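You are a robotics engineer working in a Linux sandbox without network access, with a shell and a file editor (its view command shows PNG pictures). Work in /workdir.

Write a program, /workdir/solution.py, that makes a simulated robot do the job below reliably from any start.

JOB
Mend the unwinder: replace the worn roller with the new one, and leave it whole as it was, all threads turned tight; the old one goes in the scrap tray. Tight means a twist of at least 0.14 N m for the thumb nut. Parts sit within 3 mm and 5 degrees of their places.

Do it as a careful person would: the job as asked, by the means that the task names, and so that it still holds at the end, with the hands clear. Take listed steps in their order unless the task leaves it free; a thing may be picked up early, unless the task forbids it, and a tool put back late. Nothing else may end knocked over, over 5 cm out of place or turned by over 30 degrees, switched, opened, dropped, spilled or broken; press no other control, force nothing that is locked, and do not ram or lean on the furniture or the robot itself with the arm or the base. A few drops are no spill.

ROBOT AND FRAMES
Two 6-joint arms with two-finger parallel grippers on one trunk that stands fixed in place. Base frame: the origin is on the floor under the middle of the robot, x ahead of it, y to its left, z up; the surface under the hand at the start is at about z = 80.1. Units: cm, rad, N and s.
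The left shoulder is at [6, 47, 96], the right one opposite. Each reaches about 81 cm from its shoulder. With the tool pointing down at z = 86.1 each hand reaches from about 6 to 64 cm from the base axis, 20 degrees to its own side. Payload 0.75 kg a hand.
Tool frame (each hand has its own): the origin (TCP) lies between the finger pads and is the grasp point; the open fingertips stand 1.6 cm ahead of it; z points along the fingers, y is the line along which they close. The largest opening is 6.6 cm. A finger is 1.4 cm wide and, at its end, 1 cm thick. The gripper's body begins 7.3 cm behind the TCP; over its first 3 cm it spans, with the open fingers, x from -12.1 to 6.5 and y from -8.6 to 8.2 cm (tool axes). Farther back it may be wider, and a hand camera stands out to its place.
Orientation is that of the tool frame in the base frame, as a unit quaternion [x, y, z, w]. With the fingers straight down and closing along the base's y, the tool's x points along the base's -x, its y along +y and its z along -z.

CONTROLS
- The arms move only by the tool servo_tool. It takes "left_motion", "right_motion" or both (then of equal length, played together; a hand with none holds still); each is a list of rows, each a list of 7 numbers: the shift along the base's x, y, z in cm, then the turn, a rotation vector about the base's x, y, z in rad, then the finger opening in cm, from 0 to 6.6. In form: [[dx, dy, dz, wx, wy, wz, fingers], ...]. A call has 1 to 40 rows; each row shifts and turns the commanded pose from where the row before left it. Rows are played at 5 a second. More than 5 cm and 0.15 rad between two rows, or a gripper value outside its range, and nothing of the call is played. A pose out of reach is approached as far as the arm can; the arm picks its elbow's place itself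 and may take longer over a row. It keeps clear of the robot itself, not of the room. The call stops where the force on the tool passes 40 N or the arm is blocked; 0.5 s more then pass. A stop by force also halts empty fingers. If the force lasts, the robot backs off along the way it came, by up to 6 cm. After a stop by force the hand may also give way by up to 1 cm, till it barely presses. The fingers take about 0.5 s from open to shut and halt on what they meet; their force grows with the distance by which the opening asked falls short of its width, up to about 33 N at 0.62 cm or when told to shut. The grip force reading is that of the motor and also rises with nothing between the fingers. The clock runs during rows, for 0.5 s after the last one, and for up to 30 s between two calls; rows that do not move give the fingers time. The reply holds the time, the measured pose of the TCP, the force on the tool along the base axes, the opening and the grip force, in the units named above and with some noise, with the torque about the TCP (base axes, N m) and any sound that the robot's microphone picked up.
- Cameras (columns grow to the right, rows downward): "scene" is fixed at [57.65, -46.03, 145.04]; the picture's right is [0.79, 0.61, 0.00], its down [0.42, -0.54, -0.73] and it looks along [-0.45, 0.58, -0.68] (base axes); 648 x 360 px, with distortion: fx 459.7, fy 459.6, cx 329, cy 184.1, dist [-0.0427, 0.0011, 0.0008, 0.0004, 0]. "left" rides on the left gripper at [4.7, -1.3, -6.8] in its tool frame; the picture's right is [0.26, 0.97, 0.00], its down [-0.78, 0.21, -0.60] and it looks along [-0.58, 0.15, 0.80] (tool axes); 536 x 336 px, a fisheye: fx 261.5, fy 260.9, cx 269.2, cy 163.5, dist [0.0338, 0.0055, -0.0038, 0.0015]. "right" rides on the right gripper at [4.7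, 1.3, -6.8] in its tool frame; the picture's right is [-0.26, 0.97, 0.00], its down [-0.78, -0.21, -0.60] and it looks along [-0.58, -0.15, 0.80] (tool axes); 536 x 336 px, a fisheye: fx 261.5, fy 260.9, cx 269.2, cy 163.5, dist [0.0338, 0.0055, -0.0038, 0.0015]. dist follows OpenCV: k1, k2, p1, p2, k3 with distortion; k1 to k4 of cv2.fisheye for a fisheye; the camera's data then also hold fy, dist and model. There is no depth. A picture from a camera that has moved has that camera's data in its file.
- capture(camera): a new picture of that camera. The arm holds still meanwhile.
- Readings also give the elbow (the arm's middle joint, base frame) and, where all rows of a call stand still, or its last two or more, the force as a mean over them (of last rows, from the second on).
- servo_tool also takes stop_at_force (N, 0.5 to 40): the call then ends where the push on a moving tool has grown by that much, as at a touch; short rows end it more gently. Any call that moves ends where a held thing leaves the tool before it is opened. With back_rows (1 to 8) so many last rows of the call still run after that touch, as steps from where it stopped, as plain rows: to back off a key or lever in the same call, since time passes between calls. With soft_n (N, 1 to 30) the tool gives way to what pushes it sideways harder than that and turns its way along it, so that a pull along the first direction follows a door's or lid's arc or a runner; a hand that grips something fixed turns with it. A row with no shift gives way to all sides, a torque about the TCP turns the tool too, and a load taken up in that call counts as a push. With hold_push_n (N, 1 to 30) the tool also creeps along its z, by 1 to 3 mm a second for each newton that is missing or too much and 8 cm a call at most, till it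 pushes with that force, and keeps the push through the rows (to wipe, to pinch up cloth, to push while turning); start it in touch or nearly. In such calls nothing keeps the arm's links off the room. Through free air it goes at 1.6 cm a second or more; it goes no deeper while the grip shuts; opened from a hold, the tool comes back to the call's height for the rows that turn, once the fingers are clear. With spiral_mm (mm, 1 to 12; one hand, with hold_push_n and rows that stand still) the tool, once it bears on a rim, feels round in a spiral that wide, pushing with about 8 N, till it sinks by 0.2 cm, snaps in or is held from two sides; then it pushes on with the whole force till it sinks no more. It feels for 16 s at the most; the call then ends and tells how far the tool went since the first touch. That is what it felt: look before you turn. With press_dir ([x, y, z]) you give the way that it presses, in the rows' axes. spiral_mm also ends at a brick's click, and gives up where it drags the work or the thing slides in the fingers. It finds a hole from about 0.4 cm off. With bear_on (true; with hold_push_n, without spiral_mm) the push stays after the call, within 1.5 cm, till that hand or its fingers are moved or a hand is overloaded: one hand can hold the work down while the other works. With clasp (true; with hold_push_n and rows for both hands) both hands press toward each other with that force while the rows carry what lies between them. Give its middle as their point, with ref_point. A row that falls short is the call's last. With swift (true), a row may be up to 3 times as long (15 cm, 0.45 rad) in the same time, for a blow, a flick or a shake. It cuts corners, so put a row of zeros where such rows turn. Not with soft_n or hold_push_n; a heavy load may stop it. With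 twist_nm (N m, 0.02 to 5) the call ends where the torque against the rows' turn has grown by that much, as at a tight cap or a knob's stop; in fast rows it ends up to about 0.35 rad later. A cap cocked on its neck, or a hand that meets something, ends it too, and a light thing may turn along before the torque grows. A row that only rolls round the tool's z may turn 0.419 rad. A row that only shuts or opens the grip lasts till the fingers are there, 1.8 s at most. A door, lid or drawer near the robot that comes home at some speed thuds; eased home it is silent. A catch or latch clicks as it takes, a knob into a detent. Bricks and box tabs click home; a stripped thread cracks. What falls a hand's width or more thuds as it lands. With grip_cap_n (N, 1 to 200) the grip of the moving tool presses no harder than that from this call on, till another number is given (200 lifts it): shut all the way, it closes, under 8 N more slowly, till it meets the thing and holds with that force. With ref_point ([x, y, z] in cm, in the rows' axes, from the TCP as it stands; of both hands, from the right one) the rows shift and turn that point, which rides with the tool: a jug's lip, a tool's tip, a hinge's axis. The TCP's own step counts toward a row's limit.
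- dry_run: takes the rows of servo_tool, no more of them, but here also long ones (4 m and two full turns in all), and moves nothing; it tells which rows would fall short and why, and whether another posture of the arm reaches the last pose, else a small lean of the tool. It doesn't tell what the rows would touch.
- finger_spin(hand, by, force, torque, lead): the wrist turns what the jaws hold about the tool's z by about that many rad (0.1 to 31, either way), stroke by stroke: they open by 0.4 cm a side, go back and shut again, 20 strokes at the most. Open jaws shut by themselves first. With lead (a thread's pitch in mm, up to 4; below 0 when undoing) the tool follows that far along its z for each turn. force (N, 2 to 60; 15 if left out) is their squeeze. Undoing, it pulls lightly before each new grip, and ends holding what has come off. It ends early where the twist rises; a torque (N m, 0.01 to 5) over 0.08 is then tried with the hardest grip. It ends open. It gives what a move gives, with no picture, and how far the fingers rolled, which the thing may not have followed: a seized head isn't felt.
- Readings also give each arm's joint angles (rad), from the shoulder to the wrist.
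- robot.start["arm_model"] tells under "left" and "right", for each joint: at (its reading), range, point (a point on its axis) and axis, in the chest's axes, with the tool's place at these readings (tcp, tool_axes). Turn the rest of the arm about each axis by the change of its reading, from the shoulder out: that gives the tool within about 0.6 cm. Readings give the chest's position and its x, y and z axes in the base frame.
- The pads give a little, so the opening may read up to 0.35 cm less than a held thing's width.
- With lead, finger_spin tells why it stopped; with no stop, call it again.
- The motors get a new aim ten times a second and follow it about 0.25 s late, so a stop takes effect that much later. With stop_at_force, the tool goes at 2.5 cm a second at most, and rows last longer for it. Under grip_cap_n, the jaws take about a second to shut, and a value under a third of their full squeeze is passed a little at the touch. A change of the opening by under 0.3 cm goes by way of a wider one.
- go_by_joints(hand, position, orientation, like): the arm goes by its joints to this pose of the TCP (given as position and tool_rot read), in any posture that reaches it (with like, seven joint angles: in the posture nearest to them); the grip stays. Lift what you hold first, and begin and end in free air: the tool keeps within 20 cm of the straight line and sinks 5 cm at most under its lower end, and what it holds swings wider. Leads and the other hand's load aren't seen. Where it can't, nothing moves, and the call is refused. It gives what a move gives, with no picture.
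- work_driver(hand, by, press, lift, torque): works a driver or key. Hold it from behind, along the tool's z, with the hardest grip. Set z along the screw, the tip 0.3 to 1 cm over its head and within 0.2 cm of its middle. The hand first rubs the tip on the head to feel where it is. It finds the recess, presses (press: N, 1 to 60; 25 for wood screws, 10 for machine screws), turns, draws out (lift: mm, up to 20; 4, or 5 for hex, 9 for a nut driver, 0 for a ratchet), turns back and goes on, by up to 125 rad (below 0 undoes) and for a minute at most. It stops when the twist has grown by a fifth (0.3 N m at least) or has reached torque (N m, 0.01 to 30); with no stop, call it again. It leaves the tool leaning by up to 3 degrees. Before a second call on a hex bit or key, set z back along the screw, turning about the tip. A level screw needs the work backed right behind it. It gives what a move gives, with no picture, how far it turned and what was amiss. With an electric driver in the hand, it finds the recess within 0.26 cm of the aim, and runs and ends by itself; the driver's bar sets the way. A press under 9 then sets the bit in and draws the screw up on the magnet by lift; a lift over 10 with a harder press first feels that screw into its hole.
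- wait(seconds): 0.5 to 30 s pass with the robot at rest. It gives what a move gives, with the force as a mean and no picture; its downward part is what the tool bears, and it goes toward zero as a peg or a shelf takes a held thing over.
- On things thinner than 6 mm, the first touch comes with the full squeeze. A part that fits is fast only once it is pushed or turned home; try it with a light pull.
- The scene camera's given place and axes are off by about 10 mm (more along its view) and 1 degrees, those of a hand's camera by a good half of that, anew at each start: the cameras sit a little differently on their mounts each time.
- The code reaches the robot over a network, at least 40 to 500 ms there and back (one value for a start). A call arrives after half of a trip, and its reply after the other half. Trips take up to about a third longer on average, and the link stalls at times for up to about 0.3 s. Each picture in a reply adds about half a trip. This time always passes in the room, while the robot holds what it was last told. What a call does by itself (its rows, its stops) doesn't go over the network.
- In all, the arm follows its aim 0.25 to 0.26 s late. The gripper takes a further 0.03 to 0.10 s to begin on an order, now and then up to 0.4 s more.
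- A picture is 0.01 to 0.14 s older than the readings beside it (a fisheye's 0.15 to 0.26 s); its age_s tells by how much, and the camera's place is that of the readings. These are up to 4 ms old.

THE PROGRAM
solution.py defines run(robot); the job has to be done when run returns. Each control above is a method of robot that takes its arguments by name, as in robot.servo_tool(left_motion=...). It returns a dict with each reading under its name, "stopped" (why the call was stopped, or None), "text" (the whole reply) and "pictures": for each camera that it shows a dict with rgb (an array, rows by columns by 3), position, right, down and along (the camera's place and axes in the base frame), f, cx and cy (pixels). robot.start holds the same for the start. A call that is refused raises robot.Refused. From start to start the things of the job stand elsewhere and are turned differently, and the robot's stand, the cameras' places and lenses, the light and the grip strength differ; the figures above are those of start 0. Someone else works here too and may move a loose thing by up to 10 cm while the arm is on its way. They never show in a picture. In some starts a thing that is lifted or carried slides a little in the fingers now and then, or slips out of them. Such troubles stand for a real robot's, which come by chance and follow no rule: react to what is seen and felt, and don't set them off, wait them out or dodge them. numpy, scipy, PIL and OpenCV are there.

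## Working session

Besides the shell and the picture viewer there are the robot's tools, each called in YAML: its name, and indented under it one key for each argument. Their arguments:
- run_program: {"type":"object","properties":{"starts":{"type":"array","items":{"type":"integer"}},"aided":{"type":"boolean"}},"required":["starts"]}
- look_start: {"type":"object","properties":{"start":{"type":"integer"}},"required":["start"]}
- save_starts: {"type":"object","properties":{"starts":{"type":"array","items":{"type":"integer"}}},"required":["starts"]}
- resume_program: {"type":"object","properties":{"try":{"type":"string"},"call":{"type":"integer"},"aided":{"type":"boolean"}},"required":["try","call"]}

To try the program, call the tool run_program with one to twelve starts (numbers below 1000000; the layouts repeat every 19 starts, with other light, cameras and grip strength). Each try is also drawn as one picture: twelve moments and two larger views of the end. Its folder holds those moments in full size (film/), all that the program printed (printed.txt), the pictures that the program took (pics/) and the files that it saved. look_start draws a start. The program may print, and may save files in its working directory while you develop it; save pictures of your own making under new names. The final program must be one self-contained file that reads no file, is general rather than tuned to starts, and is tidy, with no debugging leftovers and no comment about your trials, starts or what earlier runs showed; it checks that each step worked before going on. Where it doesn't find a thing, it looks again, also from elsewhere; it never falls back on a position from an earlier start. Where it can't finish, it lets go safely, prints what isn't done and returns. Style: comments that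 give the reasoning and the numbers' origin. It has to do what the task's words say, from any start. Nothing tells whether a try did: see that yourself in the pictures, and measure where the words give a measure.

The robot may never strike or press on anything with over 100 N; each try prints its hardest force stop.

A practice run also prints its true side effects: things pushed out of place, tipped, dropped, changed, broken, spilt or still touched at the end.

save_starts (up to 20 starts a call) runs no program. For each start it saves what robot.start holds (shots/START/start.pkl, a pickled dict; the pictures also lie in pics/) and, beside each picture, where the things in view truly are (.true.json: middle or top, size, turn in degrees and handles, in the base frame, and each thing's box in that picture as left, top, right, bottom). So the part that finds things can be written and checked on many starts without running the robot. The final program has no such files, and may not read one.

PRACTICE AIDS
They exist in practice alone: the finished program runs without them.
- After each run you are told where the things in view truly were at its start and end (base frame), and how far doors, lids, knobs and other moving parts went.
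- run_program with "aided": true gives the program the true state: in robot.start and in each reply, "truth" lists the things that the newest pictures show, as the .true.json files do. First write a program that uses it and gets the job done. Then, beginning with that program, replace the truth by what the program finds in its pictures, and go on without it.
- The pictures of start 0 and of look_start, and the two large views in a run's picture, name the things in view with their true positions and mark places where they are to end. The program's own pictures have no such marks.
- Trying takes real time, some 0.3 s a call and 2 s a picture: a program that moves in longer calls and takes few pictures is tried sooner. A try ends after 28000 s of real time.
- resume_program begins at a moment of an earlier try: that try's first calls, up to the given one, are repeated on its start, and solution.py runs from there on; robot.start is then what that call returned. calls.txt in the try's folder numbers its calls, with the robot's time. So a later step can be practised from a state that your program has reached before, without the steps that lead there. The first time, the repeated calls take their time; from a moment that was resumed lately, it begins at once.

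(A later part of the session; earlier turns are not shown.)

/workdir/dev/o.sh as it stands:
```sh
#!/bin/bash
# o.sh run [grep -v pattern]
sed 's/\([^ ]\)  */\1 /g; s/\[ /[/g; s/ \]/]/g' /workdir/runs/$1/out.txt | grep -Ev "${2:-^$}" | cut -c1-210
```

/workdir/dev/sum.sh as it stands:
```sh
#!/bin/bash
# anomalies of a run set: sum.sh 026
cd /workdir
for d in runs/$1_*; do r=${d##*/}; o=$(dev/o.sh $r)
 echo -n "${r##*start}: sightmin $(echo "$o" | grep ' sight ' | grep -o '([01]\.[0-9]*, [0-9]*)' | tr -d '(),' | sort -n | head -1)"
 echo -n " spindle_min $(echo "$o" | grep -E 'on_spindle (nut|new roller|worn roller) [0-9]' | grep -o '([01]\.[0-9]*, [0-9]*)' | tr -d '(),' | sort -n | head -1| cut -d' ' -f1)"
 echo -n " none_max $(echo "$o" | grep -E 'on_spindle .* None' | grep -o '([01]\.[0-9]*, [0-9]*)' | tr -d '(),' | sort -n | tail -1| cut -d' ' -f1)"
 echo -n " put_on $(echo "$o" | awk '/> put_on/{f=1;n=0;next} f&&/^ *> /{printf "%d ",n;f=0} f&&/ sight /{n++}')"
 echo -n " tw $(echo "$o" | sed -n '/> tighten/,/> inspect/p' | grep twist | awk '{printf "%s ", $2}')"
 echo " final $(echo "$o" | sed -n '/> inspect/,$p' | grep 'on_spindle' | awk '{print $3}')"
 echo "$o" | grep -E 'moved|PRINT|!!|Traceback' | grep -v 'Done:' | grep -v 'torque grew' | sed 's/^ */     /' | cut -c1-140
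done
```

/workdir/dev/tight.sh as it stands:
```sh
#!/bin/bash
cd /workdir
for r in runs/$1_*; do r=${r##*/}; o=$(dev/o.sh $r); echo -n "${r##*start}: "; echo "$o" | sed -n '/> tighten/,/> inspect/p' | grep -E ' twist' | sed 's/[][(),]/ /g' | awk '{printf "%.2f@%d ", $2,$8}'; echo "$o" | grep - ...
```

run_program:
  starts: [144,145,146,147,148,149,150,151,152,153,154,155]
  aided: true

```text
start 144: the program ran to its end; ended at 837 s after 527 calls; force stops 0; side effects: none; picture: runs/030_start144/film.png
truly, at the start (base frame, cm): new roller middle [23.1, -6.3, 82.0], turned 100.0 degrees; thumb nut middle [29.2, 1.7, 86.8], turned -90.0 degrees; worn roller middle [29.2, 1.7, 84.0], turned -90.0 degrees; scrap tray top [33.7, -9.5, 80.4], turned 71.0 degrees; unwinder middle [31.0, 6.5, 83.7], turned -90.0 degrees; scrap tray middle [33.7, -9.5, 81.2], turned 71.0 degrees; read button middle [48.2, 4.8, 81.4], slid to -0.0 (shut 0.0, open 0.4); reagent reservoir middle [52.0, -8.5, 81.5], turned -94.0 degrees; wash bottle middle [63.5, -12.4, 90.5], turned 110.0 degrees; shaker power switch middle [67.4, 6.8, 86.1], turned to 0.0 degrees (shut 0.0, open 60.0); shaker speed dial middle [67.4, -4.6, 86.1], turned to 0.0 degrees (shut 0.0, open 300.0); well plate lid middle [52.0, 38.8, 81.7], turned -93.0 degrees; six-well plate middle [52.0, 38.8, 81.0], turned -93.0 degrees; lab beaker middle [69.5, 16.5, 84.7], turned -90.0 degrees; barcode label middle [66.9, 22.6, 80.6], turned 1.0 degrees; twelve-well plate middle [66.8, 29.0, 81.0], turned -89.0 degrees
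truly, at the end (base frame, cm): new roller middle [29.0, 1.7, 84.0], turned 105.0 degrees; thumb nut middle [29.0, 1.7, 86.8], turned 168.0 degrees; worn roller middle [34.1, -9.4, 82.4], turned -102.0 degrees; scrap tray top [33.8, -9.4, 80.4], turned 71.0 degrees; unwinder middle [30.9, 6.5, 83.7], turned -90.0 degrees; scrap tray middle [33.8, -9.4, 81.2], turned 71.0 degrees; well plate lid middle [52.0, 38.8, 81.7], turned -93.0 degrees; six-well plate middle [52.0, 38.8, 81.0], turned -93.0 degrees; labeller power switch middle [52.8, 49.9, 83.9], turned to 60.0 degrees (shut 0.0, open 60.0); read button middle [48.2, 4.8, 81.4], slid to -0.0 (shut 0.0, open 0.4); reagent reservoir middle [52.0, -8.5, 81.5], turned -94.0 degrees
truly, parts that move: read button slides from 0 (shut) to 4 (open) mm: -0 at the start, -0 to -0 on the way, -0 at the end; shaker power switch turns from 0 (shut) to 60 (open) degrees: 0 at the start, 0 to 0 on the way, 0 at the end; shaker speed dial turns from 0 (shut) to 300 (open) degrees: 0 at the start, 0 to 0 on the way, 0 at the end; labeller power switch turns from 0 (shut) to 60 (open) degrees: 60 at the start, 60 to 60 on the way, 60 at the end; shaker platform turns from 0 (shut) to 360 (open) degrees: 0 at the start, 0 to 0 on the way, 0 at the end
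the nut isn't where it was; trying again
Done: the new roller is on, the nut is tight and the worn roller is in the tray.

start 145: the program ran to its end; ended at 722 s after 447 calls; force stops 0; side effects: none; picture: runs/030_start145/film.png
truly, at the start (base frame, cm): new roller middle [57.8, 11.2, 82.0], turned -165.0 degrees; thumb nut middle [44.2, 6.7, 86.8], turned -90.0 degrees; worn roller middle [44.2, 6.7, 84.0], turned -90.0 degrees; scrap tray top [44.9, -6.1, 80.4], turned -47.0 degrees; scrap tray middle [44.9, -6.1, 81.2], turned -47.0 degrees; unwinder middle [46.0, 11.5, 83.7], turned -90.0 degrees; read button middle [63.2, 9.8, 81.4], slid to -0.0 (shut 0.0, open 0.4); reagent reservoir middle [67.0, -3.5, 81.5], turned -94.0 degrees
truly, at the end (base frame, cm): new roller middle [43.8, 6.8, 84.0], turned -179.0 degrees; thumb nut middle [43.8, 6.8, 86.8], turned -83.0 degrees; worn roller middle [44.7, -6.2, 82.4], turned -97.0 degrees; scrap tray top [45.1, -6.4, 80.4], turned -47.0 degrees; unwinder middle [45.8, 11.6, 83.7], turned -92.0 degrees; scrap tray middle [45.1, -6.4, 81.2], turned -47.0 degrees
truly, parts that move: read button slides from 0 (shut) to 4 (open) mm: -0 at the start, -0 to -0 on the way, -0 at the end; shaker power switch turns from 0 (shut) to 60 (open) degrees: 0 at the start, 0 to 0 on the way, 0 at the end; shaker speed dial turns from 0 (shut) to 300 (open) degrees: 0 at the start, 0 to 0 on the way, 0 at the end; labeller power switch turns from 0 (shut) to 60 (open) degrees: 60 at the start, 60 to 60 on the way, 60 at the end; shaker platform turns from 0 (shut) to 360 (open) degrees: 0 at the start, 0 to 0 on the way, 0 at the end; shaker eccentric turns from 0 (shut) to 360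 (open) degrees: -0 at the start, -0 to -0 on the way, -0 at the end
Done: the new roller is on, the nut is tight and the worn roller is in the tray.

start 146: the program ran to its end; ended at 1037 s after 490 calls; force stops 0; side effects: none; picture: runs/030_start146/film.png
truly, at the start (base frame, cm): new roller middle [24.8, -10.1, 82.0], turned -14.0 degrees; thumb nut middle [29.2, 1.7, 86.8], turned -90.0 degrees; worn roller middle [29.2, 1.7, 84.0], turned -90.0 degrees; scrap tray top [38.0, -9.0, 80.4], turned -90.0 degrees; unwinder middle [31.0, 6.5, 83.7], turned -90.0 degrees; scrap tray middle [38.0, -9.0, 81.2], turned -90.0 degrees; read button middle [48.2, 4.8, 81.4], slid to -0.0 (shut 0.0, open 0.4); reagent reservoir middle [52.0, -8.5, 81.5], turned -94.0 degrees; wash bottle middle [63.5, -12.4, 90.5], turned 110.0 degrees; shaker power switch middle [67.4, 6.8, 86.1], turned to 0.0 degrees (shut 0.0, open 60.0); well plate lid middle [52.0, 38.8, 81.7], turned -93.0 degrees; six-well plate middle [52.0, 38.8, 81.0], turned -93.0 degrees; shaker speed dial middle [67.4, -4.6, 86.1], turned to 0.0 degrees (shut 0.0, open 300.0); lab beaker middle [69.5, 16.5, 84.7], turned -90.0 degrees; twelve-well plate middle [66.8, 29.0, 81.0], turned -89.0 degrees
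truly, at the end (base frame, cm): new roller middle [29.1, 1.8, 84.0], turned -12.0 degrees; thumb nut middle [29.1, 1.7, 86.8], turned 137.0 degrees; worn roller middle [38.4, -8.9, 82.4], turned -111.0 degrees; scrap tray top [38.2, -8.8, 80.4], turned -90.0 degrees; unwinder middle [30.9, 6.5, 83.7], turned -90.0 degrees; scrap tray middle [38.2, -8.8, 81.2], turned -90.0 degrees; well plate lid middle [52.0, 38.8, 81.7], turned -93.0 degrees; six-well plate middle [52.0, 38.8, 81.0], turned -93.0 degrees; read button middle [48.2, 4.8, 81.4], slid to -0.0 (shut 0.0, open 0.4); reagent reservoir middle [52.0, -8.5, 81.5], turned -94.0 degrees
truly, parts that move: read button slides from 0 (shut) to 4 (open) mm: -0 at the start, -0 to -0 on the way, -0 at the end; shaker power switch turns from 0 (shut) to 60 (open) degrees: 0 at the start, 0 to 0 on the way, 0 at the end; shaker speed dial turns from 0 (shut) to 300 (open) degrees: 0 at the start, 0 to 0 on the way, 0 at the end; labeller power switch turns from 0 (shut) to 60 (open) degrees: 60 at the start, 60 to 60 on the way, 60 at the end; shaker platform turns from 0 (shut) to 360 (open) degrees: 0 at the start, 0 to 0 on the way, 0 at the end
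Done: the new roller is on, the nut is tight and the worn roller is in the tray.

start 147: the program ran to its end; ended at 855 s after 463 calls; force stops 0; side effects: none; picture: runs/030_start147/film.png
truly, at the start (base frame, cm): new roller middle [35.4, 0.2, 82.0], turned 19.0 degrees; thumb nut middle [39.2, 11.7, 86.8], turned -90.0 degrees; worn roller middle [39.2, 11.7, 84.0], turned -90.0 degrees; scrap tray top [48.0, 1.0, 80.4], turned -90.0 degrees; scrap tray middle [48.0, 1.0, 81.2], turned -90.0 degrees; unwinder middle [41.0, 16.5, 83.7], turned -90.0 degrees; reagent reservoir middle [62.0, 1.5, 81.5], turned -94.0 degrees; read button middle [58.2, 14.8, 81.4], slid to -0.0 (shut 0.0, open 0.4); wash bottle middle [73.5, -2.4, 90.5], turned 110.0 degrees
truly, at the end (base frame, cm): new roller middle [38.7, 11.9, 84.0], turned 28.0 degrees; thumb nut middle [38.7, 11.9, 86.8], turned 82.0 degrees; worn roller middle [48.2, 1.2, 82.4], turned -91.0 degrees; scrap tray top [48.1, 0.9, 80.4], turned -90.0 degrees; unwinder middle [40.7, 16.6, 83.7], turned -92.0 degrees; read button middle [58.2, 14.8, 81.4], slid to -0.0 (shut 0.0, open 0.4)
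truly, parts that move: read button slides from 0 (shut) to 4 (open) mm: -0 at the start, -0 to -0 on the way, -0 at the end; shaker power switch turns from 0 (shut) to 60 (open) degrees: 0 at the start, 0 to 0 on the way, 0 at the end; shaker speed dial turns from 0 (shut) to 300 (open) degrees: 0 at the start, 0 to 0 on the way, 0 at the end; labeller power switch turns from 0 (shut) to 60 (open) degrees: 60 at the start, 60 to 60 on the way, 60 at the end; shaker platform turns from 0 (shut) to 360 (open) degrees: 0 at the start, 0 to 0 on the way, 0 at the end
Done: the new roller is on, the nut is tight and the worn roller is in the tray.

start 148: the program ran to its end; ended at 741 s after 483 calls; force stops 0; side effects: none; picture: runs/030_start148/film.png
truly, at the start (base frame, cm): new roller middle [34.6, -17.4, 82.0], turned -62.0 degrees; thumb nut middle [34.2, -3.3, 86.8], turned -90.0 degrees; worn roller middle [34.2, -3.3, 84.0], turned -90.0 degrees; scrap tray top [43.0, -14.0, 80.4], turned -90.0 degrees; unwinder middle [36.0, 1.5, 83.7], turned -90.0 degrees; scrap tray middle [43.0, -14.0, 81.2], turned -90.0 degrees; read button middle [53.2, -0.2, 81.4], slid to -0.0 (shut 0.0, open 0.4); reagent reservoir middle [57.0, -13.5, 81.5], turned -94.0 degrees; wash bottle middle [68.5, -17.4, 90.5], turned 110.0 degrees
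truly, at the end (base frame, cm): new roller middle [34.0, -3.5, 84.0], turned -55.0 degrees; thumb nut middle [33.9, -3.5, 86.8], turned 84.0 degrees; worn roller middle [43.6, -13.8, 82.4], turned -107.0 degrees; scrap tray top [43.2, -13.8, 80.4], turned -90.0 degrees; scrap tray middle [43.2, -13.8, 81.2], turned -90.0 degrees; unwinder middle [35.8, 1.2, 83.7], turned -91.0 degrees; well plate lid middle [57.0, 33.8, 81.7], turned -93.0 degrees; six-well plate middle [57.0, 33.8, 81.0], turned -93.0 degrees; labeller power switch middle [57.8, 44.9, 83.9], turned to 60.0 degrees (shut 0.0, open 60.0); reagent reservoir middle [57.0, -13.5, 81.5], turned -94.0 degrees
truly, parts that move: read button slides from 0 (shut) to 4 (open) mm: -0 at the start, -0 to -0 on the way, -0 at the end; labeller power switch turns from 0 (shut) to 60 (open) degrees: 60 at the start, 60 to 60 on the way, 60 at the end; shaker power switch turns from 0 (shut) to 60 (open) degrees: 0 at the start, 0 to 0 on the way, 0 at the end; shaker speed dial turns from 0 (shut) to 300 (open) degrees: 0 at the start, 0 to 0 on the way, 0 at the end; shaker platform turns from 0 (shut) to 360 (open) degrees: 0 at the start, 0 to 0 on the way, 0 at the end
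Done: the new roller is on, the nut is tight and the worn roller is in the tray.

start 149: the program ran to its end; ended at 946 s after 581 calls; force stops 0; side effects: none; picture: runs/030_start149/film.png
truly, at the start (base frame, cm): new roller middle [39.7, -15.3, 82.0], turned -109.0 degrees; thumb nut middle [44.2, -3.3, 86.8], turned -90.0 degrees; worn roller middle [44.2, -3.3, 84.0], turned -90.0 degrees; scrap tray top [53.0, -14.0, 80.4], turned -90.0 degrees; unwinder middle [46.0, 1.5, 83.7], turned -90.0 degrees; scrap tray middle [53.0, -14.0, 81.2], turned -90.0 degrees; read button middle [63.2, -0.2, 81.4], slid to -0.0 (shut 0.0, open 0.4); reagent reservoir middle [67.0, -13.5, 81.5], turned -94.0 degrees; wash bottle middle [78.5, -17.4, 90.5], turned 110.0 degrees
truly, at the end (base frame, cm): new roller middle [44.1, -3.4, 84.0], turned -106.0 degrees; thumb nut middle [44.0, -3.4, 86.8], turned 130.0 degrees; worn roller middle [53.5, -14.0, 82.4], turned 85.0 degrees; scrap tray top [53.2, -13.9, 80.4], turned -90.0 degrees; scrap tray middle [53.2, -13.9, 81.2], turned -90.0 degrees; unwinder middle [45.9, 1.4, 83.7], turned -91.0 degrees
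truly, parts that move: read button slides from 0 (shut) to 4 (open) mm: -0 at the start, -0 to -0 on the way, -0 at the end; shaker power switch turns from 0 (shut) to 60 (open) degrees: 0 at the start, 0 to 0 on the way, 0 at the end; shaker speed dial turns from 0 (shut) to 300 (open) degrees: 0 at the start, 0 to 0 on the way, 0 at the end; labeller power switch turns from 0 (shut) to 60 (open) degrees: 60 at the start, 60 to 60 on the way, 60 at the end; shaker platform turns from 0 (shut) to 360 (open) degrees: 0 at the start, 0 to 0 on the way, 0 at the end; shaker eccentric turns from 0 (shut) to 360 (open) degrees: -0 at the start, -0 to -0 on the way, -0 at the end
the nut still holds on the thread; trying again
Done: the new roller is on, the nut is tight and the worn roller is in the tray.

start 150: the program ran to its end; ended at 730 s after 425 calls; force stops 0; side effects: none; picture: runs/030_start150/film.png
truly, at the start (base frame, cm): new roller middle [35.8, -5.0, 82.0], turned 71.0 degrees; thumb nut middle [39.2, 1.7, 86.8], turned -90.0 degrees; worn roller middle [39.2, 1.7, 84.0], turned -90.0 degrees; scrap tray top [48.0, -9.0, 80.4], turned -90.0 degrees; unwinder middle [41.0, 6.5, 83.7], turned -90.0 degrees; scrap tray middle [48.0, -9.0, 81.2], turned -90.0 degrees; reagent reservoir middle [62.0, -8.5, 81.5], turned -94.0 degrees; well plate lid middle [62.0, 38.8, 81.7], turned -93.0 degrees; six-well plate middle [62.0, 38.8, 81.0], turned -93.0 degrees; wash bottle middle [73.5, -12.4, 90.5], turned 110.0 degrees; labeller power switch middle [62.8, 49.9, 83.9], turned to 60.0 degrees (shut 0.0, open 60.0)
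truly, at the end (base frame, cm): new roller middle [38.5, 2.0, 84.0], turned 71.0 degrees; thumb nut middle [38.5, 2.0, 86.8], turned 28.0 degrees; worn roller middle [47.6, -9.6, 82.4], turned -104.0 degrees; scrap tray top [48.2, -8.8, 80.4], turned -90.0 degrees; unwinder middle [40.6, 6.7, 83.7], turned -93.0 degrees; scrap tray middle [48.2, -8.8, 81.2], turned -90.0 degrees; well plate lid middle [62.0, 38.8, 81.7], turned -93.0 degrees; six-well plate middle [62.0, 38.8, 81.0], turned -93.0 degrees
truly, parts that move: labeller power switch turns from 0 (shut) to 60 (open) degrees: 60 at the start, 60 to 60 on the way, 60 at the end; shaker power switch turns from 0 (shut) to 60 (open) degrees: 0 at the start, 0 to 0 on the way, 0 at the end; shaker speed dial turns from 0 (shut) to 300 (open) degrees: 0 at the start, 0 to 0 on the way, 0 at the end; read button slides from 0 (shut) to 4 (open) mm: -0 at the start, -0 to -0 on the way, -0 at the end; shaker platform turns from 0 (shut) to 360 (open) degrees: 0 at the start, 0 to 0 on the way, 0 at the end; shaker eccentric turns from 0 (shut) to 360 (open) degrees: -0 at the start, -0 to -0 on the way, -0 at the end
Done: the new roller is on, the nut is tight and the worn roller is in the tray.

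start 151: the program ran to its end; ended at 940 s after 483 calls; force stops 0; side effects: none; picture: runs/030_start151/film.png
truly, at the start (base frame, cm): new roller middle [43.3, -5.2, 82.0], turned -91.0 degrees; thumb nut middle [44.2, 6.7, 86.8], turned -90.0 degrees; worn roller middle [44.2, 6.7, 84.0], turned -90.0 degrees; scrap tray top [53.0, -4.0, 80.4], turned -90.0 degrees; unwinder middle [46.0, 11.5, 83.7], turned -90.0 degrees; scrap tray middle [53.0, -4.0, 81.2], turned -90.0 degrees; read button middle [63.2, 9.8, 81.4], slid to -0.0 (shut 0.0, open 0.4); reagent reservoir middle [67.0, -3.5, 81.5], turned -94.0 degrees
truly, at the end (base frame, cm): new roller middle [43.9, 6.8, 84.0], turned -90.0 degrees; thumb nut middle [43.9, 6.8, 86.8], turned 91.0 degrees; worn roller middle [52.9, -3.9, 82.4], turned -102.0 degrees; scrap tray top [53.3, -3.7, 80.4], turned -90.0 degrees; unwinder middle [45.8, 11.5, 83.7], turned -91.0 degrees
truly, parts that move: read button slides from 0 (shut) to 4 (open) mm: -0 at the start, -0 to -0 on the way, -0 at the end; shaker power switch turns from 0 (shut) to 60 (open) degrees: 0 at the start, 0 to 0 on the way, 0 at the end; shaker speed dial turns from 0 (shut) to 300 (open) degrees: 0 at the start, 0 to 0 on the way, 0 at the end; labeller power switch turns from 0 (shut) to 60 (open) degrees: 60 at the start, 60 to 60 on the way, 60 at the end; shaker platform turns from 0 (shut) to 360 (open) degrees: 0 at the start, 0 to 0 on the way, 0 at the end; shaker eccentric turns from 0 (shut) to 360 (open) degrees: -0 at the start, -0 to -0 on the way, -0 at the end
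Done: the new roller is on, the nut is tight and the worn roller is in the tray.

start 152: the program ran to its end; ended at 727 s after 385 calls; force stops 0; side effects: none; picture: runs/030_start152/film.png
truly, at the start (base frame, cm): new roller middle [42.0, 6.6, 82.0], turned -75.0 degrees; thumb nut middle [29.2, -3.3, 86.8], turned -90.0 degrees; worn roller middle [29.2, -3.3, 84.0], turned -90.0 degrees; scrap tray top [27.3, -14.3, 80.4], turned 93.0 degrees; unwinder middle [31.0, 1.5, 83.7], turned -90.0 degrees; scrap tray middle [27.3, -14.3, 81.2], turned 93.0 degrees; read button middle [48.2, -0.2, 81.4], slid to -0.0 (shut 0.0, open 0.4); reagent reservoir middle [52.0, -13.5, 81.5], turned -94.0 degrees; well plate lid middle [52.0, 33.8, 81.7], turned -93.0 degrees; six-well plate middle [52.0, 33.8, 81.0], turned -93.0 degrees; wash bottle middle [63.5, -17.4, 90.5], turned 110.0 degrees; shaker power switch middle [67.4, 1.8, 86.1], turned to 0.0 degrees (shut 0.0, open 60.0); barcode label middle [66.9, 17.6, 80.6], turned 1.0 degrees; lab beaker middle [69.5, 11.5, 84.7], turned -90.0 degrees; twelve-well plate middle [66.8, 24.0, 81.0], turned -89.0 degrees; shaker speed dial middle [67.4, -9.6, 86.1], turned to 0.0 degrees (shut 0.0, open 300.0)
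truly, at the end (base frame, cm): new roller middle [29.1, -3.4, 84.0], turned -93.0 degrees; thumb nut middle [29.1, -3.5, 86.8], turned 52.0 degrees; worn roller middle [27.5, -14.3, 82.4], turned -96.0 degrees; scrap tray top [27.4, -14.2, 80.4], turned 93.0 degrees; scrap tray middle [27.4, -14.2, 81.2], turned 93.0 degrees; well plate lid middle [52.0, 33.8, 81.7], turned -93.0 degrees; six-well plate middle [52.0, 33.8, 81.0], turned -93.0 degrees; unwinder middle [30.9, 1.3, 83.7], turned -90.0 degrees; labeller power switch middle [52.8, 44.9, 83.9], turned to 60.0 degrees (shut 0.0, open 60.0); reagent reservoir middle [52.0, -13.5, 81.5], turned -94.0 degrees
truly, parts that move: read button slides from 0 (shut) to 4 (open) mm: -0 at the start, -0 to -0 on the way, -0 at the end; shaker power switch turns from 0 (shut) to 60 (open) degrees: 0 at the start, 0 to 0 on the way, 0 at the end; shaker speed dial turns from 0 (shut) to 300 (open) degrees: 0 at the start, 0 to 0 on the way, 0 at the end; labeller power switch turns from 0 (shut) to 60 (open) degrees: 60 at the start, 60 to 60 on the way, 60 at the end; shaker platform turns from 0 (shut) to 360 (open) degrees: 0 at the start, 0 to 0 on the way, 0 at the end
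Done: the new roller is on, the nut is tight and the worn roller is in the tray.

start 153: the program ran to its end; ended at 762 s after 440 calls; force stops 0; side effects: none; picture: runs/030_start153/film.png
truly, at the start (base frame, cm): new roller middle [34.3, -10.1, 82.0], turned -140.0 degrees; thumb nut middle [39.2, -3.3, 86.8], turned -90.0 degrees; worn roller middle [39.2, -3.3, 84.0], turned -90.0 degrees; scrap tray top [45.8, -13.1, 80.4], turned -173.0 degrees; unwinder middle [41.0, 1.5, 83.7], turned -90.0 degrees; scrap tray middle [45.8, -13.1, 81.2], turned -173.0 degrees; read button middle [58.2, -0.2, 81.4], slid to -0.0 (shut 0.0, open 0.4); reagent reservoir middle [62.0, -13.5, 81.5], turned -94.0 degrees; well plate lid middle [62.0, 33.8, 81.7], turned -93.0 degrees; six-well plate middle [62.0, 33.8, 81.0], turned -93.0 degrees
truly, at the end (base frame, cm): new roller middle [38.7, -3.6, 84.0], turned -148.0 degrees; thumb nut middle [38.7, -3.6, 86.8], turned 80.0 degrees; worn roller middle [46.1, -13.0, 82.4], turned -104.0 degrees; scrap tray top [46.0, -13.0, 80.4], turned -172.0 degrees; scrap tray middle [46.0, -13.0, 81.2], turned -172.0 degrees; unwinder middle [40.7, 1.1, 83.7], turned -93.0 degrees
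truly, parts that move: read button slides from 0 (shut) to 4 (open) mm: -0 at the start, -0 to -0 on the way, -0 at the end; shaker power switch turns from 0 (shut) to 60 (open) degrees: 0 at the start, 0 to 0 on the way, 0 at the end; shaker speed dial turns from 0 (shut) to 300 (open) degrees: 0 at the start, 0 to 0 on the way, 0 at the end; labeller power switch turns from 0 (shut) to 60 (open) degrees: 60 at the start, 60 to 60 on the way, 60 at the end; shaker platform turns from 0 (shut) to 360 (open) degrees: 0 at the start, 0 to 0 on the way, 0 at the end
Done: the new roller is on, the nut is tight and the worn roller is in the tray.

start 154: the program ran to its end; ended at 769 s after 445 calls; force stops 0; side effects: none; picture: runs/030_start154/film.png
truly, at the start (base frame, cm): new roller middle [38.3, -13.7, 82.0], turned 30.0 degrees; thumb nut middle [44.2, -3.3, 86.8], turned -90.0 degrees; worn roller middle [44.2, -3.3, 84.0], turned -90.0 degrees; scrap tray top [46.7, -16.8, 80.4], turned 78.0 degrees; unwinder middle [46.0, 1.5, 83.7], turned -90.0 degrees; scrap tray middle [46.7, -16.8, 81.2], turned 78.0 degrees; read button middle [63.2, -0.2, 81.4], slid to -0.0 (shut 0.0, open 0.4)
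truly, at the end (base frame, cm): new roller middle [43.6, -3.5, 84.0], turned 33.0 degrees; thumb nut middle [43.6, -3.5, 86.8], turned 106.0 degrees; worn roller middle [46.5, -17.1, 82.4], turned -104.0 degrees; scrap tray top [47.0, -16.6, 80.4], turned 78.0 degrees; scrap tray middle [47.0, -16.6, 81.2], turned 78.0 degrees; unwinder middle [45.6, 1.2, 83.7], turned -93.0 degrees
truly, parts that move: read button slides from 0 (shut) to 4 (open) mm: -0 at the start, -0 to -0 on the way, -0 at the end; shaker power switch turns from 0 (shut) to 60 (open) degrees: 0 at the start, 0 to 0 on the way, 0 at the end; shaker speed dial turns from 0 (shut) to 300 (open) degrees: 0 at the start, 0 to 0 on the way, 0 at the end; labeller power switch turns from 0 (shut) to 60 (open) degrees: 60 at the start, 60 to 60 on the way, 60 at the end
Done: the new roller is on, the nut is tight and the worn roller is in the tray.

start 155: the program ran to its end; ended at 898 s after 461 calls; force stops 0; side effects: none; picture: runs/030_start155/film.png
truly, at the start (base frame, cm): new roller middle [38.8, -15.8, 82.0], turned 131.0 degrees; thumb nut middle [39.2, -3.3, 86.8], turned -90.0 degrees; worn roller middle [39.2, -3.3, 84.0], turned -90.0 degrees; scrap tray top [48.0, -14.0, 80.4], turned -90.0 degrees; unwinder middle [41.0, 1.5, 83.7], turned -90.0 degrees; read button middle [58.2, -0.2, 81.4], slid to -0.0 (shut 0.0, open 0.4); scrap tray middle [48.0, -14.0, 81.2], turned -90.0 degrees; reagent reservoir middle [62.0, -13.5, 81.5], turned -94.0 degrees; well plate lid middle [62.0, 33.8, 81.7], turned -93.0 degrees; six-well plate middle [62.0, 33.8, 81.0], turned -93.0 degrees
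truly, at the end (base frame, cm): new roller middle [39.1, -3.4, 84.0], turned 133.0 degrees; thumb nut middle [39.1, -3.4, 86.8], turned 91.0 degrees; worn roller middle [48.4, -13.8, 82.4], turned -101.0 degrees; scrap tray top [48.1, -13.9, 80.4], turned -90.0 degrees; scrap tray middle [48.1, -13.9, 81.2], turned -90.0 degrees; unwinder middle [40.9, 1.4, 83.7], turned -90.0 degrees; well plate lid middle [62.0, 33.8, 81.7], turned -93.0 degrees; six-well plate middle [62.0, 33.8, 81.0], turned -93.0 degrees
truly, parts that move: read button slides from 0 (shut) to 4 (open) mm: -0 at the start, -0 to -0 on the way, -0 at the end; shaker power switch turns from 0 (shut) to 60 (open) degrees: 0 at the start, 0 to 0 on the way, 0 at the end; shaker speed dial turns from 0 (shut) to 300 (open) degrees: 0 at the start, 0 to 0 on the way, 0 at the end; labeller power switch turns from 0 (shut) to 60 (open) degrees: 60 at the start, 60 to 60 on the way, 60 at the end; shaker platform turns from 0 (shut) to 360 (open) degrees: 0 at the start, 0 to 0 on the way, 0 at the end
Done: the new roller is on, the nut is tight and the worn roller is in the tray.
```

```bash
cd /workdir; dev/sum.sh 030 | sed 's/ tw .* final/ final/'; dev/tight.sh 030
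```

```text
144: sightmin 0.81 100 spindle_min 0.68 none_max 0.18 put_on 4 3  final 7.37
7.39
7.44
7.43
     ** moved thumb nut [27.5, 19.6, 80.7] -> [32.4, 16.7, 80.7] tilt 0 call 221
     PRINT the nut isn't where it was; trying again
145: sightmin 0.93 123 spindle_min 0.77 none_max 0.15 put_on 3 4  final 7.43
7.43
7.47
7.44
146: sightmin 0.88 114 spindle_min 0.77 none_max 0.12 put_on 3 3  final 7.4
7.39
7.41
7.45
147: sightmin 0.87 114 spindle_min 0.8 none_max 0.15 put_on 3 3  final 7.46
7.44
7.46
7.46
148: sightmin 0.85 89 spindle_min 0.62 none_max 0.14 put_on 3 3  final 7.53
7.52
7.5
7.5
149: sightmin 0.81 108 spindle_min 0.67 none_max 0.29 put_on 5 3  final 7.51
7.52
7.51
7.51
     PRINT the nut still holds on the thread; trying again
150: sightmin 0.82 85 spindle_min 0.76 none_max 0.27 put_on 5 3  final 7.45
7.44
7.47
7.47
151: sightmin 0.33 179 spindle_min 0.79 none_max 0.15 put_on 3 3  final 7.47
7.44
7.47
7.46
152: sightmin 0.91 116 spindle_min 0.62 none_max 0.23 put_on 3 3  final 7.54
7.51
7.55
7.54
153: sightmin 0.82 101 spindle_min 0.67 none_max 0.14 put_on 3 4  final 7.51
7.54
7.53
7.51
154: sightmin 0.88 145 spindle_min 0.67 none_max 0.29 put_on 3 4  final 7.53
7.54
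7.52
7.54
155: sightmin 0.9 81 spindle_min 0.65 none_max 0.09 put_on 3 4  final 7.44
7.51
7.51
7.55
144: 0.06@-13 0.07@150 0.22@137 0.27@134 0.30@131 0.30@128 0.45@125 0.35@125 0.24@125 0.18@125 0.27@125 0.39@125 0.48@125 
     undo fr -0.024: -0.26@127 -0.29@130 -0.25@133 -0.22@136 -0.18@139 -0.09@143 -0.13@146 -0.09@149 -0.07@152 -0.04@155 -0.00@159 -0.05@162 -0.05@165 -0.03@168 
145: -0.01@-93 0.10@-99 0.18@-106 0.18@-109 0.14@-111 0.12@-112 0.19@-115 0.21@-118 0.26@-120 0.40@-121 
     undo fr -0.053: -0.05@-121 -0.14@-120 -0.15@-118 -0.18@-115 -0.18@-112 -0.14@-109 -0.19@-106 -0.07@-103 -0.07@-99 -0.03@-96 -0.07@-93 -0.01@-90 -0.01@-87 0.01@-83 
146: 0.05@-36 0.02@120 0.20@115 0.30@112 0.29@108 0.29@105 0.24@105 0.25@105 0.18@105 0.12@105 0.43@105 
     undo fr -0.032: -0.10@106 -0.10@106 -0.04@106 -0.12@107 -0.20@109 -0.21@111 -0.19@115 -0.14@118 -0.14@121 -0.11@124 -0.08@127 -0.06@131 -0.00@134 -0.07@137 
147: 0.06@-41 0.05@120 0.18@55 0.25@49 0.23@46 0.27@43 0.31@40 0.40@38 0.51@38 
     undo fr -0.037: -0.21@40 -0.24@43 -0.21@46 -0.20@49 -0.13@53 -0.14@56 -0.12@59 -0.13@62 -0.07@65 -0.02@69 0.00@72 -0.03@75 -0.05@78 -0.02@82 
148: 0.01@54 0.27@49 0.27@46 0.36@43 0.34@43 0.24@43 0.22@43 0.21@43 0.35@43 
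     undo fr -0.042: -0.18@45 -0.26@48 -0.21@51 -0.18@54 -0.15@57 -0.04@60 -0.09@62 -0.04@66 -0.02@69 -0.02@72 0.02@75 -0.03@78 0.03@82 -0.01@84 
149: 0.03@109 0.28@103 0.23@100 0.30@97 0.27@94 0.40@93 0.35@93 0.24@93 0.15@93 0.30@93 
     undo fr -0.029: -0.12@93 -0.20@93 -0.23@95 -0.22@98 -0.23@101 -0.19@104 -0.19@107 -0.15@110 -0.13@114 -0.09@117 -0.07@120 -0.06@123 -0.05@127 -0.03@130 
150: 0.01@-2 0.25@-7 0.26@-10 0.34@-13 0.46@-13 
     undo fr -0.026: -0.21@-13 -0.20@-10 -0.26@-8 -0.25@-4 -0.18@-1 -0.16@2 -0.12@5 -0.09@9 -0.08@12 -0.04@15 -0.03@18 -0.03@21 -0.06@24 -0.04@28 
151: 0.04@-35 0.04@129 0.22@61 0.23@58 0.26@54 0.32@51 0.29@48 0.43@46 
     undo fr -0.044: -0.18@47 -0.21@50 -0.22@53 -0.21@56 -0.21@59 -0.16@63 -0.10@66 -0.07@69 -0.05@73 -0.02@78 0.01@82 -0.01@85 -0.02@88 -0.03@91 
152: 0.00@27 0.27@21 0.31@18 0.41@15 
     undo fr -0.06: -0.10@15 -0.10@15 -0.17@17 -0.20@19 -0.23@22 -0.21@26 -0.15@29 -0.14@32 -0.10@35 -0.08@39 -0.05@42 -0.01@45 -0.03@49 -0.01@52 
153: 0.03@48 0.24@43 0.31@39 0.49@39 
     undo fr -0.043: -0.23@40 -0.25@43 -0.23@47 -0.20@50 -0.08@53 -0.06@56 -0.04@59 -0.00@61 -0.04@65 0.02@68 0.02@71 -0.02@73 -0.00@77 -0.01@80 
154: 0.05@73 0.22@71 0.28@68 0.25@65 0.29@63 0.32@62 0.46@62 
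     undo fr -0.057: -0.18@63 -0.18@66 -0.17@69 -0.17@72 -0.19@75 -0.15@79 -0.05@82 -0.07@85 -0.04@89 0.03@92 0.02@95 0.02@99 0.05@102 -0.01@106 
155: 0.03@55 0.27@49 0.38@47 0.34@47 0.25@48 0.17@48 0.39@47 0.49@47 
     undo fr -0.024: -0.24@49 -0.28@52 -0.21@56 -0.17@58 -0.18@61 -0.15@65 -0.11@68 -0.12@71 -0.07@74 -0.05@78 -0.03@81 -0.03@84 -0.04@87 -0.02@91 
```

```bash
cd /workdir; ls; ls parts dev; cat dev/build.sh; wc -l parts/*.py; cat parts/motion.py
```

```text
__pycache__
dev
parts
pics
runs
shots
solution.py
start0
view
dev:
R.pkl
Ra.pkl
Rb.pkl
ba_fingers.py
ba_unw.py
build.sh
cam.py
devhead.py
drop.py
evalparts.py
exp.py
exp2.py
explore1.py
fingers.pkl
g.sh
head.py
kin.py
lib.py
mont.py
motion_v1.py
o.sh
parts_v2
parts_v3
peek.py
see.py
showlog.py
sum.sh
t1.py
t10.py
t11.py
t12.py
t13.py
t14.py
t15.py
t16.py
t17.py
t18.py
t19.py
t2.py
t20.py
t21.py
t22.py
t3.py
t4.py
t5.py
t6.py
t7.py
t8.py
t9.py
tight.py
tight.sh
trays.py
unw.pkl

parts:
motion.py
shapes.py
task.py
view.py
#!/bin/bash
cd /workdir; cat parts/motion.py parts/view.py parts/shapes.py parts/task.py "$@" > solution.py; python3 -m py_compile solution.py
  263 parts/motion.py
  337 parts/shapes.py
  751 parts/task.py
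  271 parts/view.py
 1622 total
from collections import namedtuple
from contextlib import suppress
from functools import partial

import numpy as np
import cv2
from scipy import ndimage
from scipy.spatial.transform import Rotation

UP = np.array([0.0, 0.0, 1.0])
TABLE = 80.0            # height of the bench top, cm
OPEN = 6.6              # widest finger opening, cm


class Trouble(Exception):
    """A step could not be done, or its check failed."""


class Unseen(Trouble):
    """The unwinder isn't where it was expected."""


# ---------------------------------------------------------------------------
# Poses: 4 x 4 matrices, lengths in cm
# ---------------------------------------------------------------------------

def rot(vector):
    return cv2.Rodrigues(np.asarray(vector, float))[0]


def rotvec(matrix):
    return Rotation.from_matrix(matrix[:3, :3]).as_rotvec()


def pose(rotation=np.eye(3), place=(0, 0, 0)):
    T = np.eye(4)
    T[:3, :3], T[:3, 3] = rotation, place
    return T


def inv(T):
    return pose(T[:3, :3].T, -T[:3, :3].T @ T[:3, 3])


def apply(T, points):
    return np.asarray(points, float) @ T[:3, :3].T + T[:3, 3]


def shifted(T, by):
    return pose(T[:3, :3], T[:3, 3] + by)


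def difference(A, B):
    """Shift and turn (base axes) that take pose A to pose B."""
    return np.r_[B[:3, 3] - A[:3, 3], rotvec(B[:3, :3] @ A[:3, :3].T)]


def stepped(T, step):
    return pose(rot(step[3:]) @ T[:3, :3], T[:3, 3] + step[:3])


def tool_pose(place, yaw=0.0, lean=0.0):
    """Fingers down and closing level; lean swings the tips out toward the heading yaw."""
    return pose(rot(yaw * UP) @ rot([0, -lean, 0]) @ np.diag([-1.0, 1.0, -1.0]), place)


def unit(v):
    return v / np.linalg.norm(v)


def heading(v):
    return np.arctan2(v[1], v[0])


def wrap(angle):
    return (angle + np.pi) % (2 * np.pi) - np.pi


# ---------------------------------------------------------------------------
# One arm
# ---------------------------------------------------------------------------

class Arm:
    """Moves one arm, and makes up for its soft joints and its skewed readings.

    A joint hangs below its command by its load's share, and it only moves once
    the command leads it by enough to beat its friction.  So each path is worked
    out joint by joint, each joint's command is led the way that joint has to go,
    and at the end the lead is taken back, so that nothing creeps.

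    self.T is the tool's pose with the tilt and height that the pictures showed.
    """

    JOINTS = [0, 1, 3, 4, 5, 6]     # waist, shoulder, elbow, forearm, wrist, roll; the third listed is fixed
    WRIST = 20.0                    # cm from the wrist's axes to the TCP
    LEAST = np.radians(0.02)        # a joint that has this far to go gets its whole lead
    REACH = 60.2                    # cm from shoulder to wrist, 0.4 short of the straight arm

    def __init__(self, robot, side):
        self.robot, self.side = robot, side
        model = robot.start["arm_model"][side]
        chest = pose(np.array(robot.start["chest axes"]).T, robot.start["chest position"])
        self.q0 = np.array(model["at"])[self.JOINTS]
        self.points = apply(chest, np.array(model["point"])[self.JOINTS])
        self.axes = np.array([unit(chest[:3, :3] @ model["axis"][j]) for j in self.JOINTS])
        axes = Rotation.from_matrix(np.array(model["tool_axes"]).T).as_matrix()
        self.tool0 = chest @ pose(axes, model["tcp"])
        self.shoulder = self.points[1]
        self.hand = np.sign(self.axes[5] @ self.tool0[:3, 2])       # the left arm is a mirror image
        self.tilt = np.zeros(3)         # true attitude from read attitude, in axes that turn with the waist
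        self.lift = 0.0                 # true height minus read height
        self.fingers = OPEN
        self.read(robot.start)
        self.command = self.forward(self.q)[0]

    def read(self, reply):
        self.reply = reply
        q = np.array(reply[self.side + "_joint angles"])[self.JOINTS]
        # The angles are given to 0.001 rad, the TCP to 0.01 cm, which is finer; so the latter refines them.
        T, jacobian = self.forward(q)
        shift = jacobian[:3]
        self.q = q + shift.T @ np.linalg.solve(shift @ shift.T + (0.01 / 0.001) ** 2 * np.eye(3),
                                               reply[self.side + "_position"] - T[:3, 3])
        self.opening = reply[self.side + "_opening"]

    @property
    def T(self):
        return self.true(self.q)[0]

    def forward(self, q):
        """Tool pose as the robot reads it, and the Jacobian, at the joint angles q."""
        T, axes, points = np.eye(4), [], []
        for axis, point, turn in zip(self.axes, self.points, q - self.q0):
            axes.append(T[:3, :3] @ axis)
            points.append(apply(T, point))
            R = rot(axis * turn)
            T = T @ pose(R, point - R @ point)
        T = T @ self.tool0
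        return T, np.vstack([np.cross(axes, T[:3, 3] - np.array(points)).T, np.transpose(axes)])

    def true(self, q):
        T, jacobian = self.forward(q)
        return stepped(T, np.r_[0, 0, self.lift, rot(q[0] * self.axes[0]) @ self.tilt]), jacobian

    def correct(self, vertical, height):
        """Takes in where a picture shows the vertical (in the tool's axes) and the TCP's height."""
        T = self.forward(self.q)[0]
        self.tilt = rot(-self.q[0] * self.axes[0]) @ np.cross(T[:3, :3] @ vertical, UP)
        self.lift = height - T[2, 3]

    def solve(self, T, q, free=slice(None), turn_weight=WRIST):
        """Joint angles near q for the pose T, moving the free joints only, and the miss in cm."""
        weight, q = np.repeat([1.0, turn_weight], 3), q.copy()
        for _ in range(60):
            now, jacobian = self.true(q)
            error, jacobian = difference(now, T) * weight, jacobian[:, free] * weight[:, None]
            step = np.linalg.solve(jacobian.T @ jacobian + 0.3 * np.eye(jacobian.shape[1]), jacobian.T @ error)
            if np.abs(step).max() < 2e-5:
                break
            q[free] += step * min(1.0, 0.3 / np.abs(step).max())
        return q, np.abs(error).max()

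    def stretch(self, T):
        """How far from the shoulder the wrist has to be for this pose."""
        axis = rot(-rot(heading(T[:3, 3] - self.shoulder) * UP) @ self.tilt) @ T[:3, 2]
        return np.linalg.norm(T[:3, 3] - self.lift * UP - self.WRIST * axis - self.shoulder)

    def lag(self, q):
        """Each joint's command minus its angle at rest: the part due to weight, and due to friction.

        Measured in slow staircase moves; the shoulder's share grows with the wrist's reach."""
        T = self.forward(q)[0]
        reach = np.linalg.norm((T[:3, 3] - self.WRIST * T[:3, 2] - self.shoulder)[:2])
        return (np.radians([0, 0.28 - 0.0345 * reach, -0.35, 0, -0.05, 0]),
                np.radians([0.14, 0.2 + 0.022 * reach, 0.42, 0.13, 0.26, 0.14]))

    def send(self, rows, **options):
        """Plays rows in calls of at most 40; tells why they were stopped, if they were."""
        for first in range(0, len(rows), 40):
            part = np.array(rows[first:first + 40], float)
            self.read(self.robot.servo_tool(**{self.side + "_motion": part.tolist()}, **options))
            if self.reply["stopped"]:
                self.command = self.forward(self.q)[0]      # a stop sets the command to the reading
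                return self.reply["stopped"]
            for row in part:
                self.command = stepped(self.command, row[:6])
        return None

    def aim(self, q):
        """Commands these joint angles outright.  Rows only add to the command, and their small errors add up."""
        T = self.forward(q)[0]
        try:
            self.read(self.robot.go_by_joints(hand=self.side, position=T[:3, 3].tolist(),
                                              orientation=Rotation.from_matrix(T[:3, :3]).as_quat().tolist(),
                                              like=np.insert(q, 2, 0.0).tolist()))
            self.command = T
        except self.robot.Refused:      # as it is near the other arm
            self.send(self.rows([self.command, T, T]))

    def rest(self):
        """Commands the arm to stay where it is, with no joint about to creep."""
        self.aim(self.q + self.lag(self.q)[0])

    def rows(self, commands):
        rows = []
        for A, B in zip(commands, commands[1:]):
            d = difference(A, B)
            count = int(np.ceil(max(np.linalg.norm(d[:3]) / 4.5, np.linalg.norm(d[3:]) / 0.14, 1e-6)))
            rows += [np.r_[d / count, self.fingers]] * count
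        return rows

    def drive(self, path, relax=True, **options):
        """Takes the joints through these angles, one row each."""
        q, lead, commands = self.q, np.zeros(6), [self.command]
        for ahead in path:
            sag, band = self.lag(ahead)
            lead = np.clip(lead + (ahead - q) / self.LEAST, -1, 1)
            if len(commands) == 1:
                commands.append(self.forward(q + sag + lead * band)[0])
            commands.append(self.forward(ahead + sag + lead * band)[0])
            q = ahead
        commands += [commands[-1]] * 3          # the arm trails its command by about 0.5 s
        if relax:
            commands.append(self.forward(q + sag)[0])
        return self.send(self.rows(commands), **options)

    def move(self, *goals, step=2.0, **options):
        """Goes through the poses on straight lines, easing in and out, up to step cm a row."""
        q, path = self.q, []
        for goal in goals:
            if self.stretch(goal) > self.REACH + 0.2:
                raise Trouble("the %s arm can't reach %s" % (self.side, goal[:3, 3].round(1)))
            # The roll is swept by itself, since the shortest turn may lead through its limit.
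            start = self.true(q)[0]
            twist = np.arctan2(goal[:3, 0] @ start[:3, 1], goal[:3, 0] @ start[:3, 0])
            d = difference(start, goal @ pose(rot(-twist * UP)))
            roll = self.hand * self.solve(stepped(start, d), q)[0][5] + twist
            twist += np.clip(wrap(roll), -3.0, 3.0) - roll
            count = int(max(np.linalg.norm(d[:3]) / step, (np.linalg.norm(d[3:]) + abs(twist)) / 0.11) * 1.5) + 1
            for share in 0.5 - 0.5 * np.cos(np.pi * np.arange(1, count + 1) / count):
                q = self.solve(stepped(start, share * d) @ pose(rot(share * twist * UP)), q)[0]
                path.append(q)
        return self.drive(path, **options)

    def nudge(self, goal, wrist_only):
        """A short move.  The wrist alone makes the finest sideways steps, having the least friction."""
        q = self.solve(goal, self.q, [3, 4], 2.0)[0] if wrist_only else self.solve(goal, self.q)[0]
        sag, band = self.lag(q)
        self.aim(q + sag + band * np.clip((q - self.q) / self.LEAST, -1, 1))
        self.aim(q + sag)

    @property
    def roll(self):
        return self.hand * self.q[5]

    def roll_rows(self, angle, step=0.4):
        """Rows that turn the last joint alone."""
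        count = int(abs(angle) / step) + 1
        return [np.r_[0, 0, 0, self.command[:3, 2] * angle / count, self.fingers]] * count

    def finger_rows(self, opening, count=1):
        self.fingers = opening
        return [np.r_[np.zeros(6), opening]] * count
```

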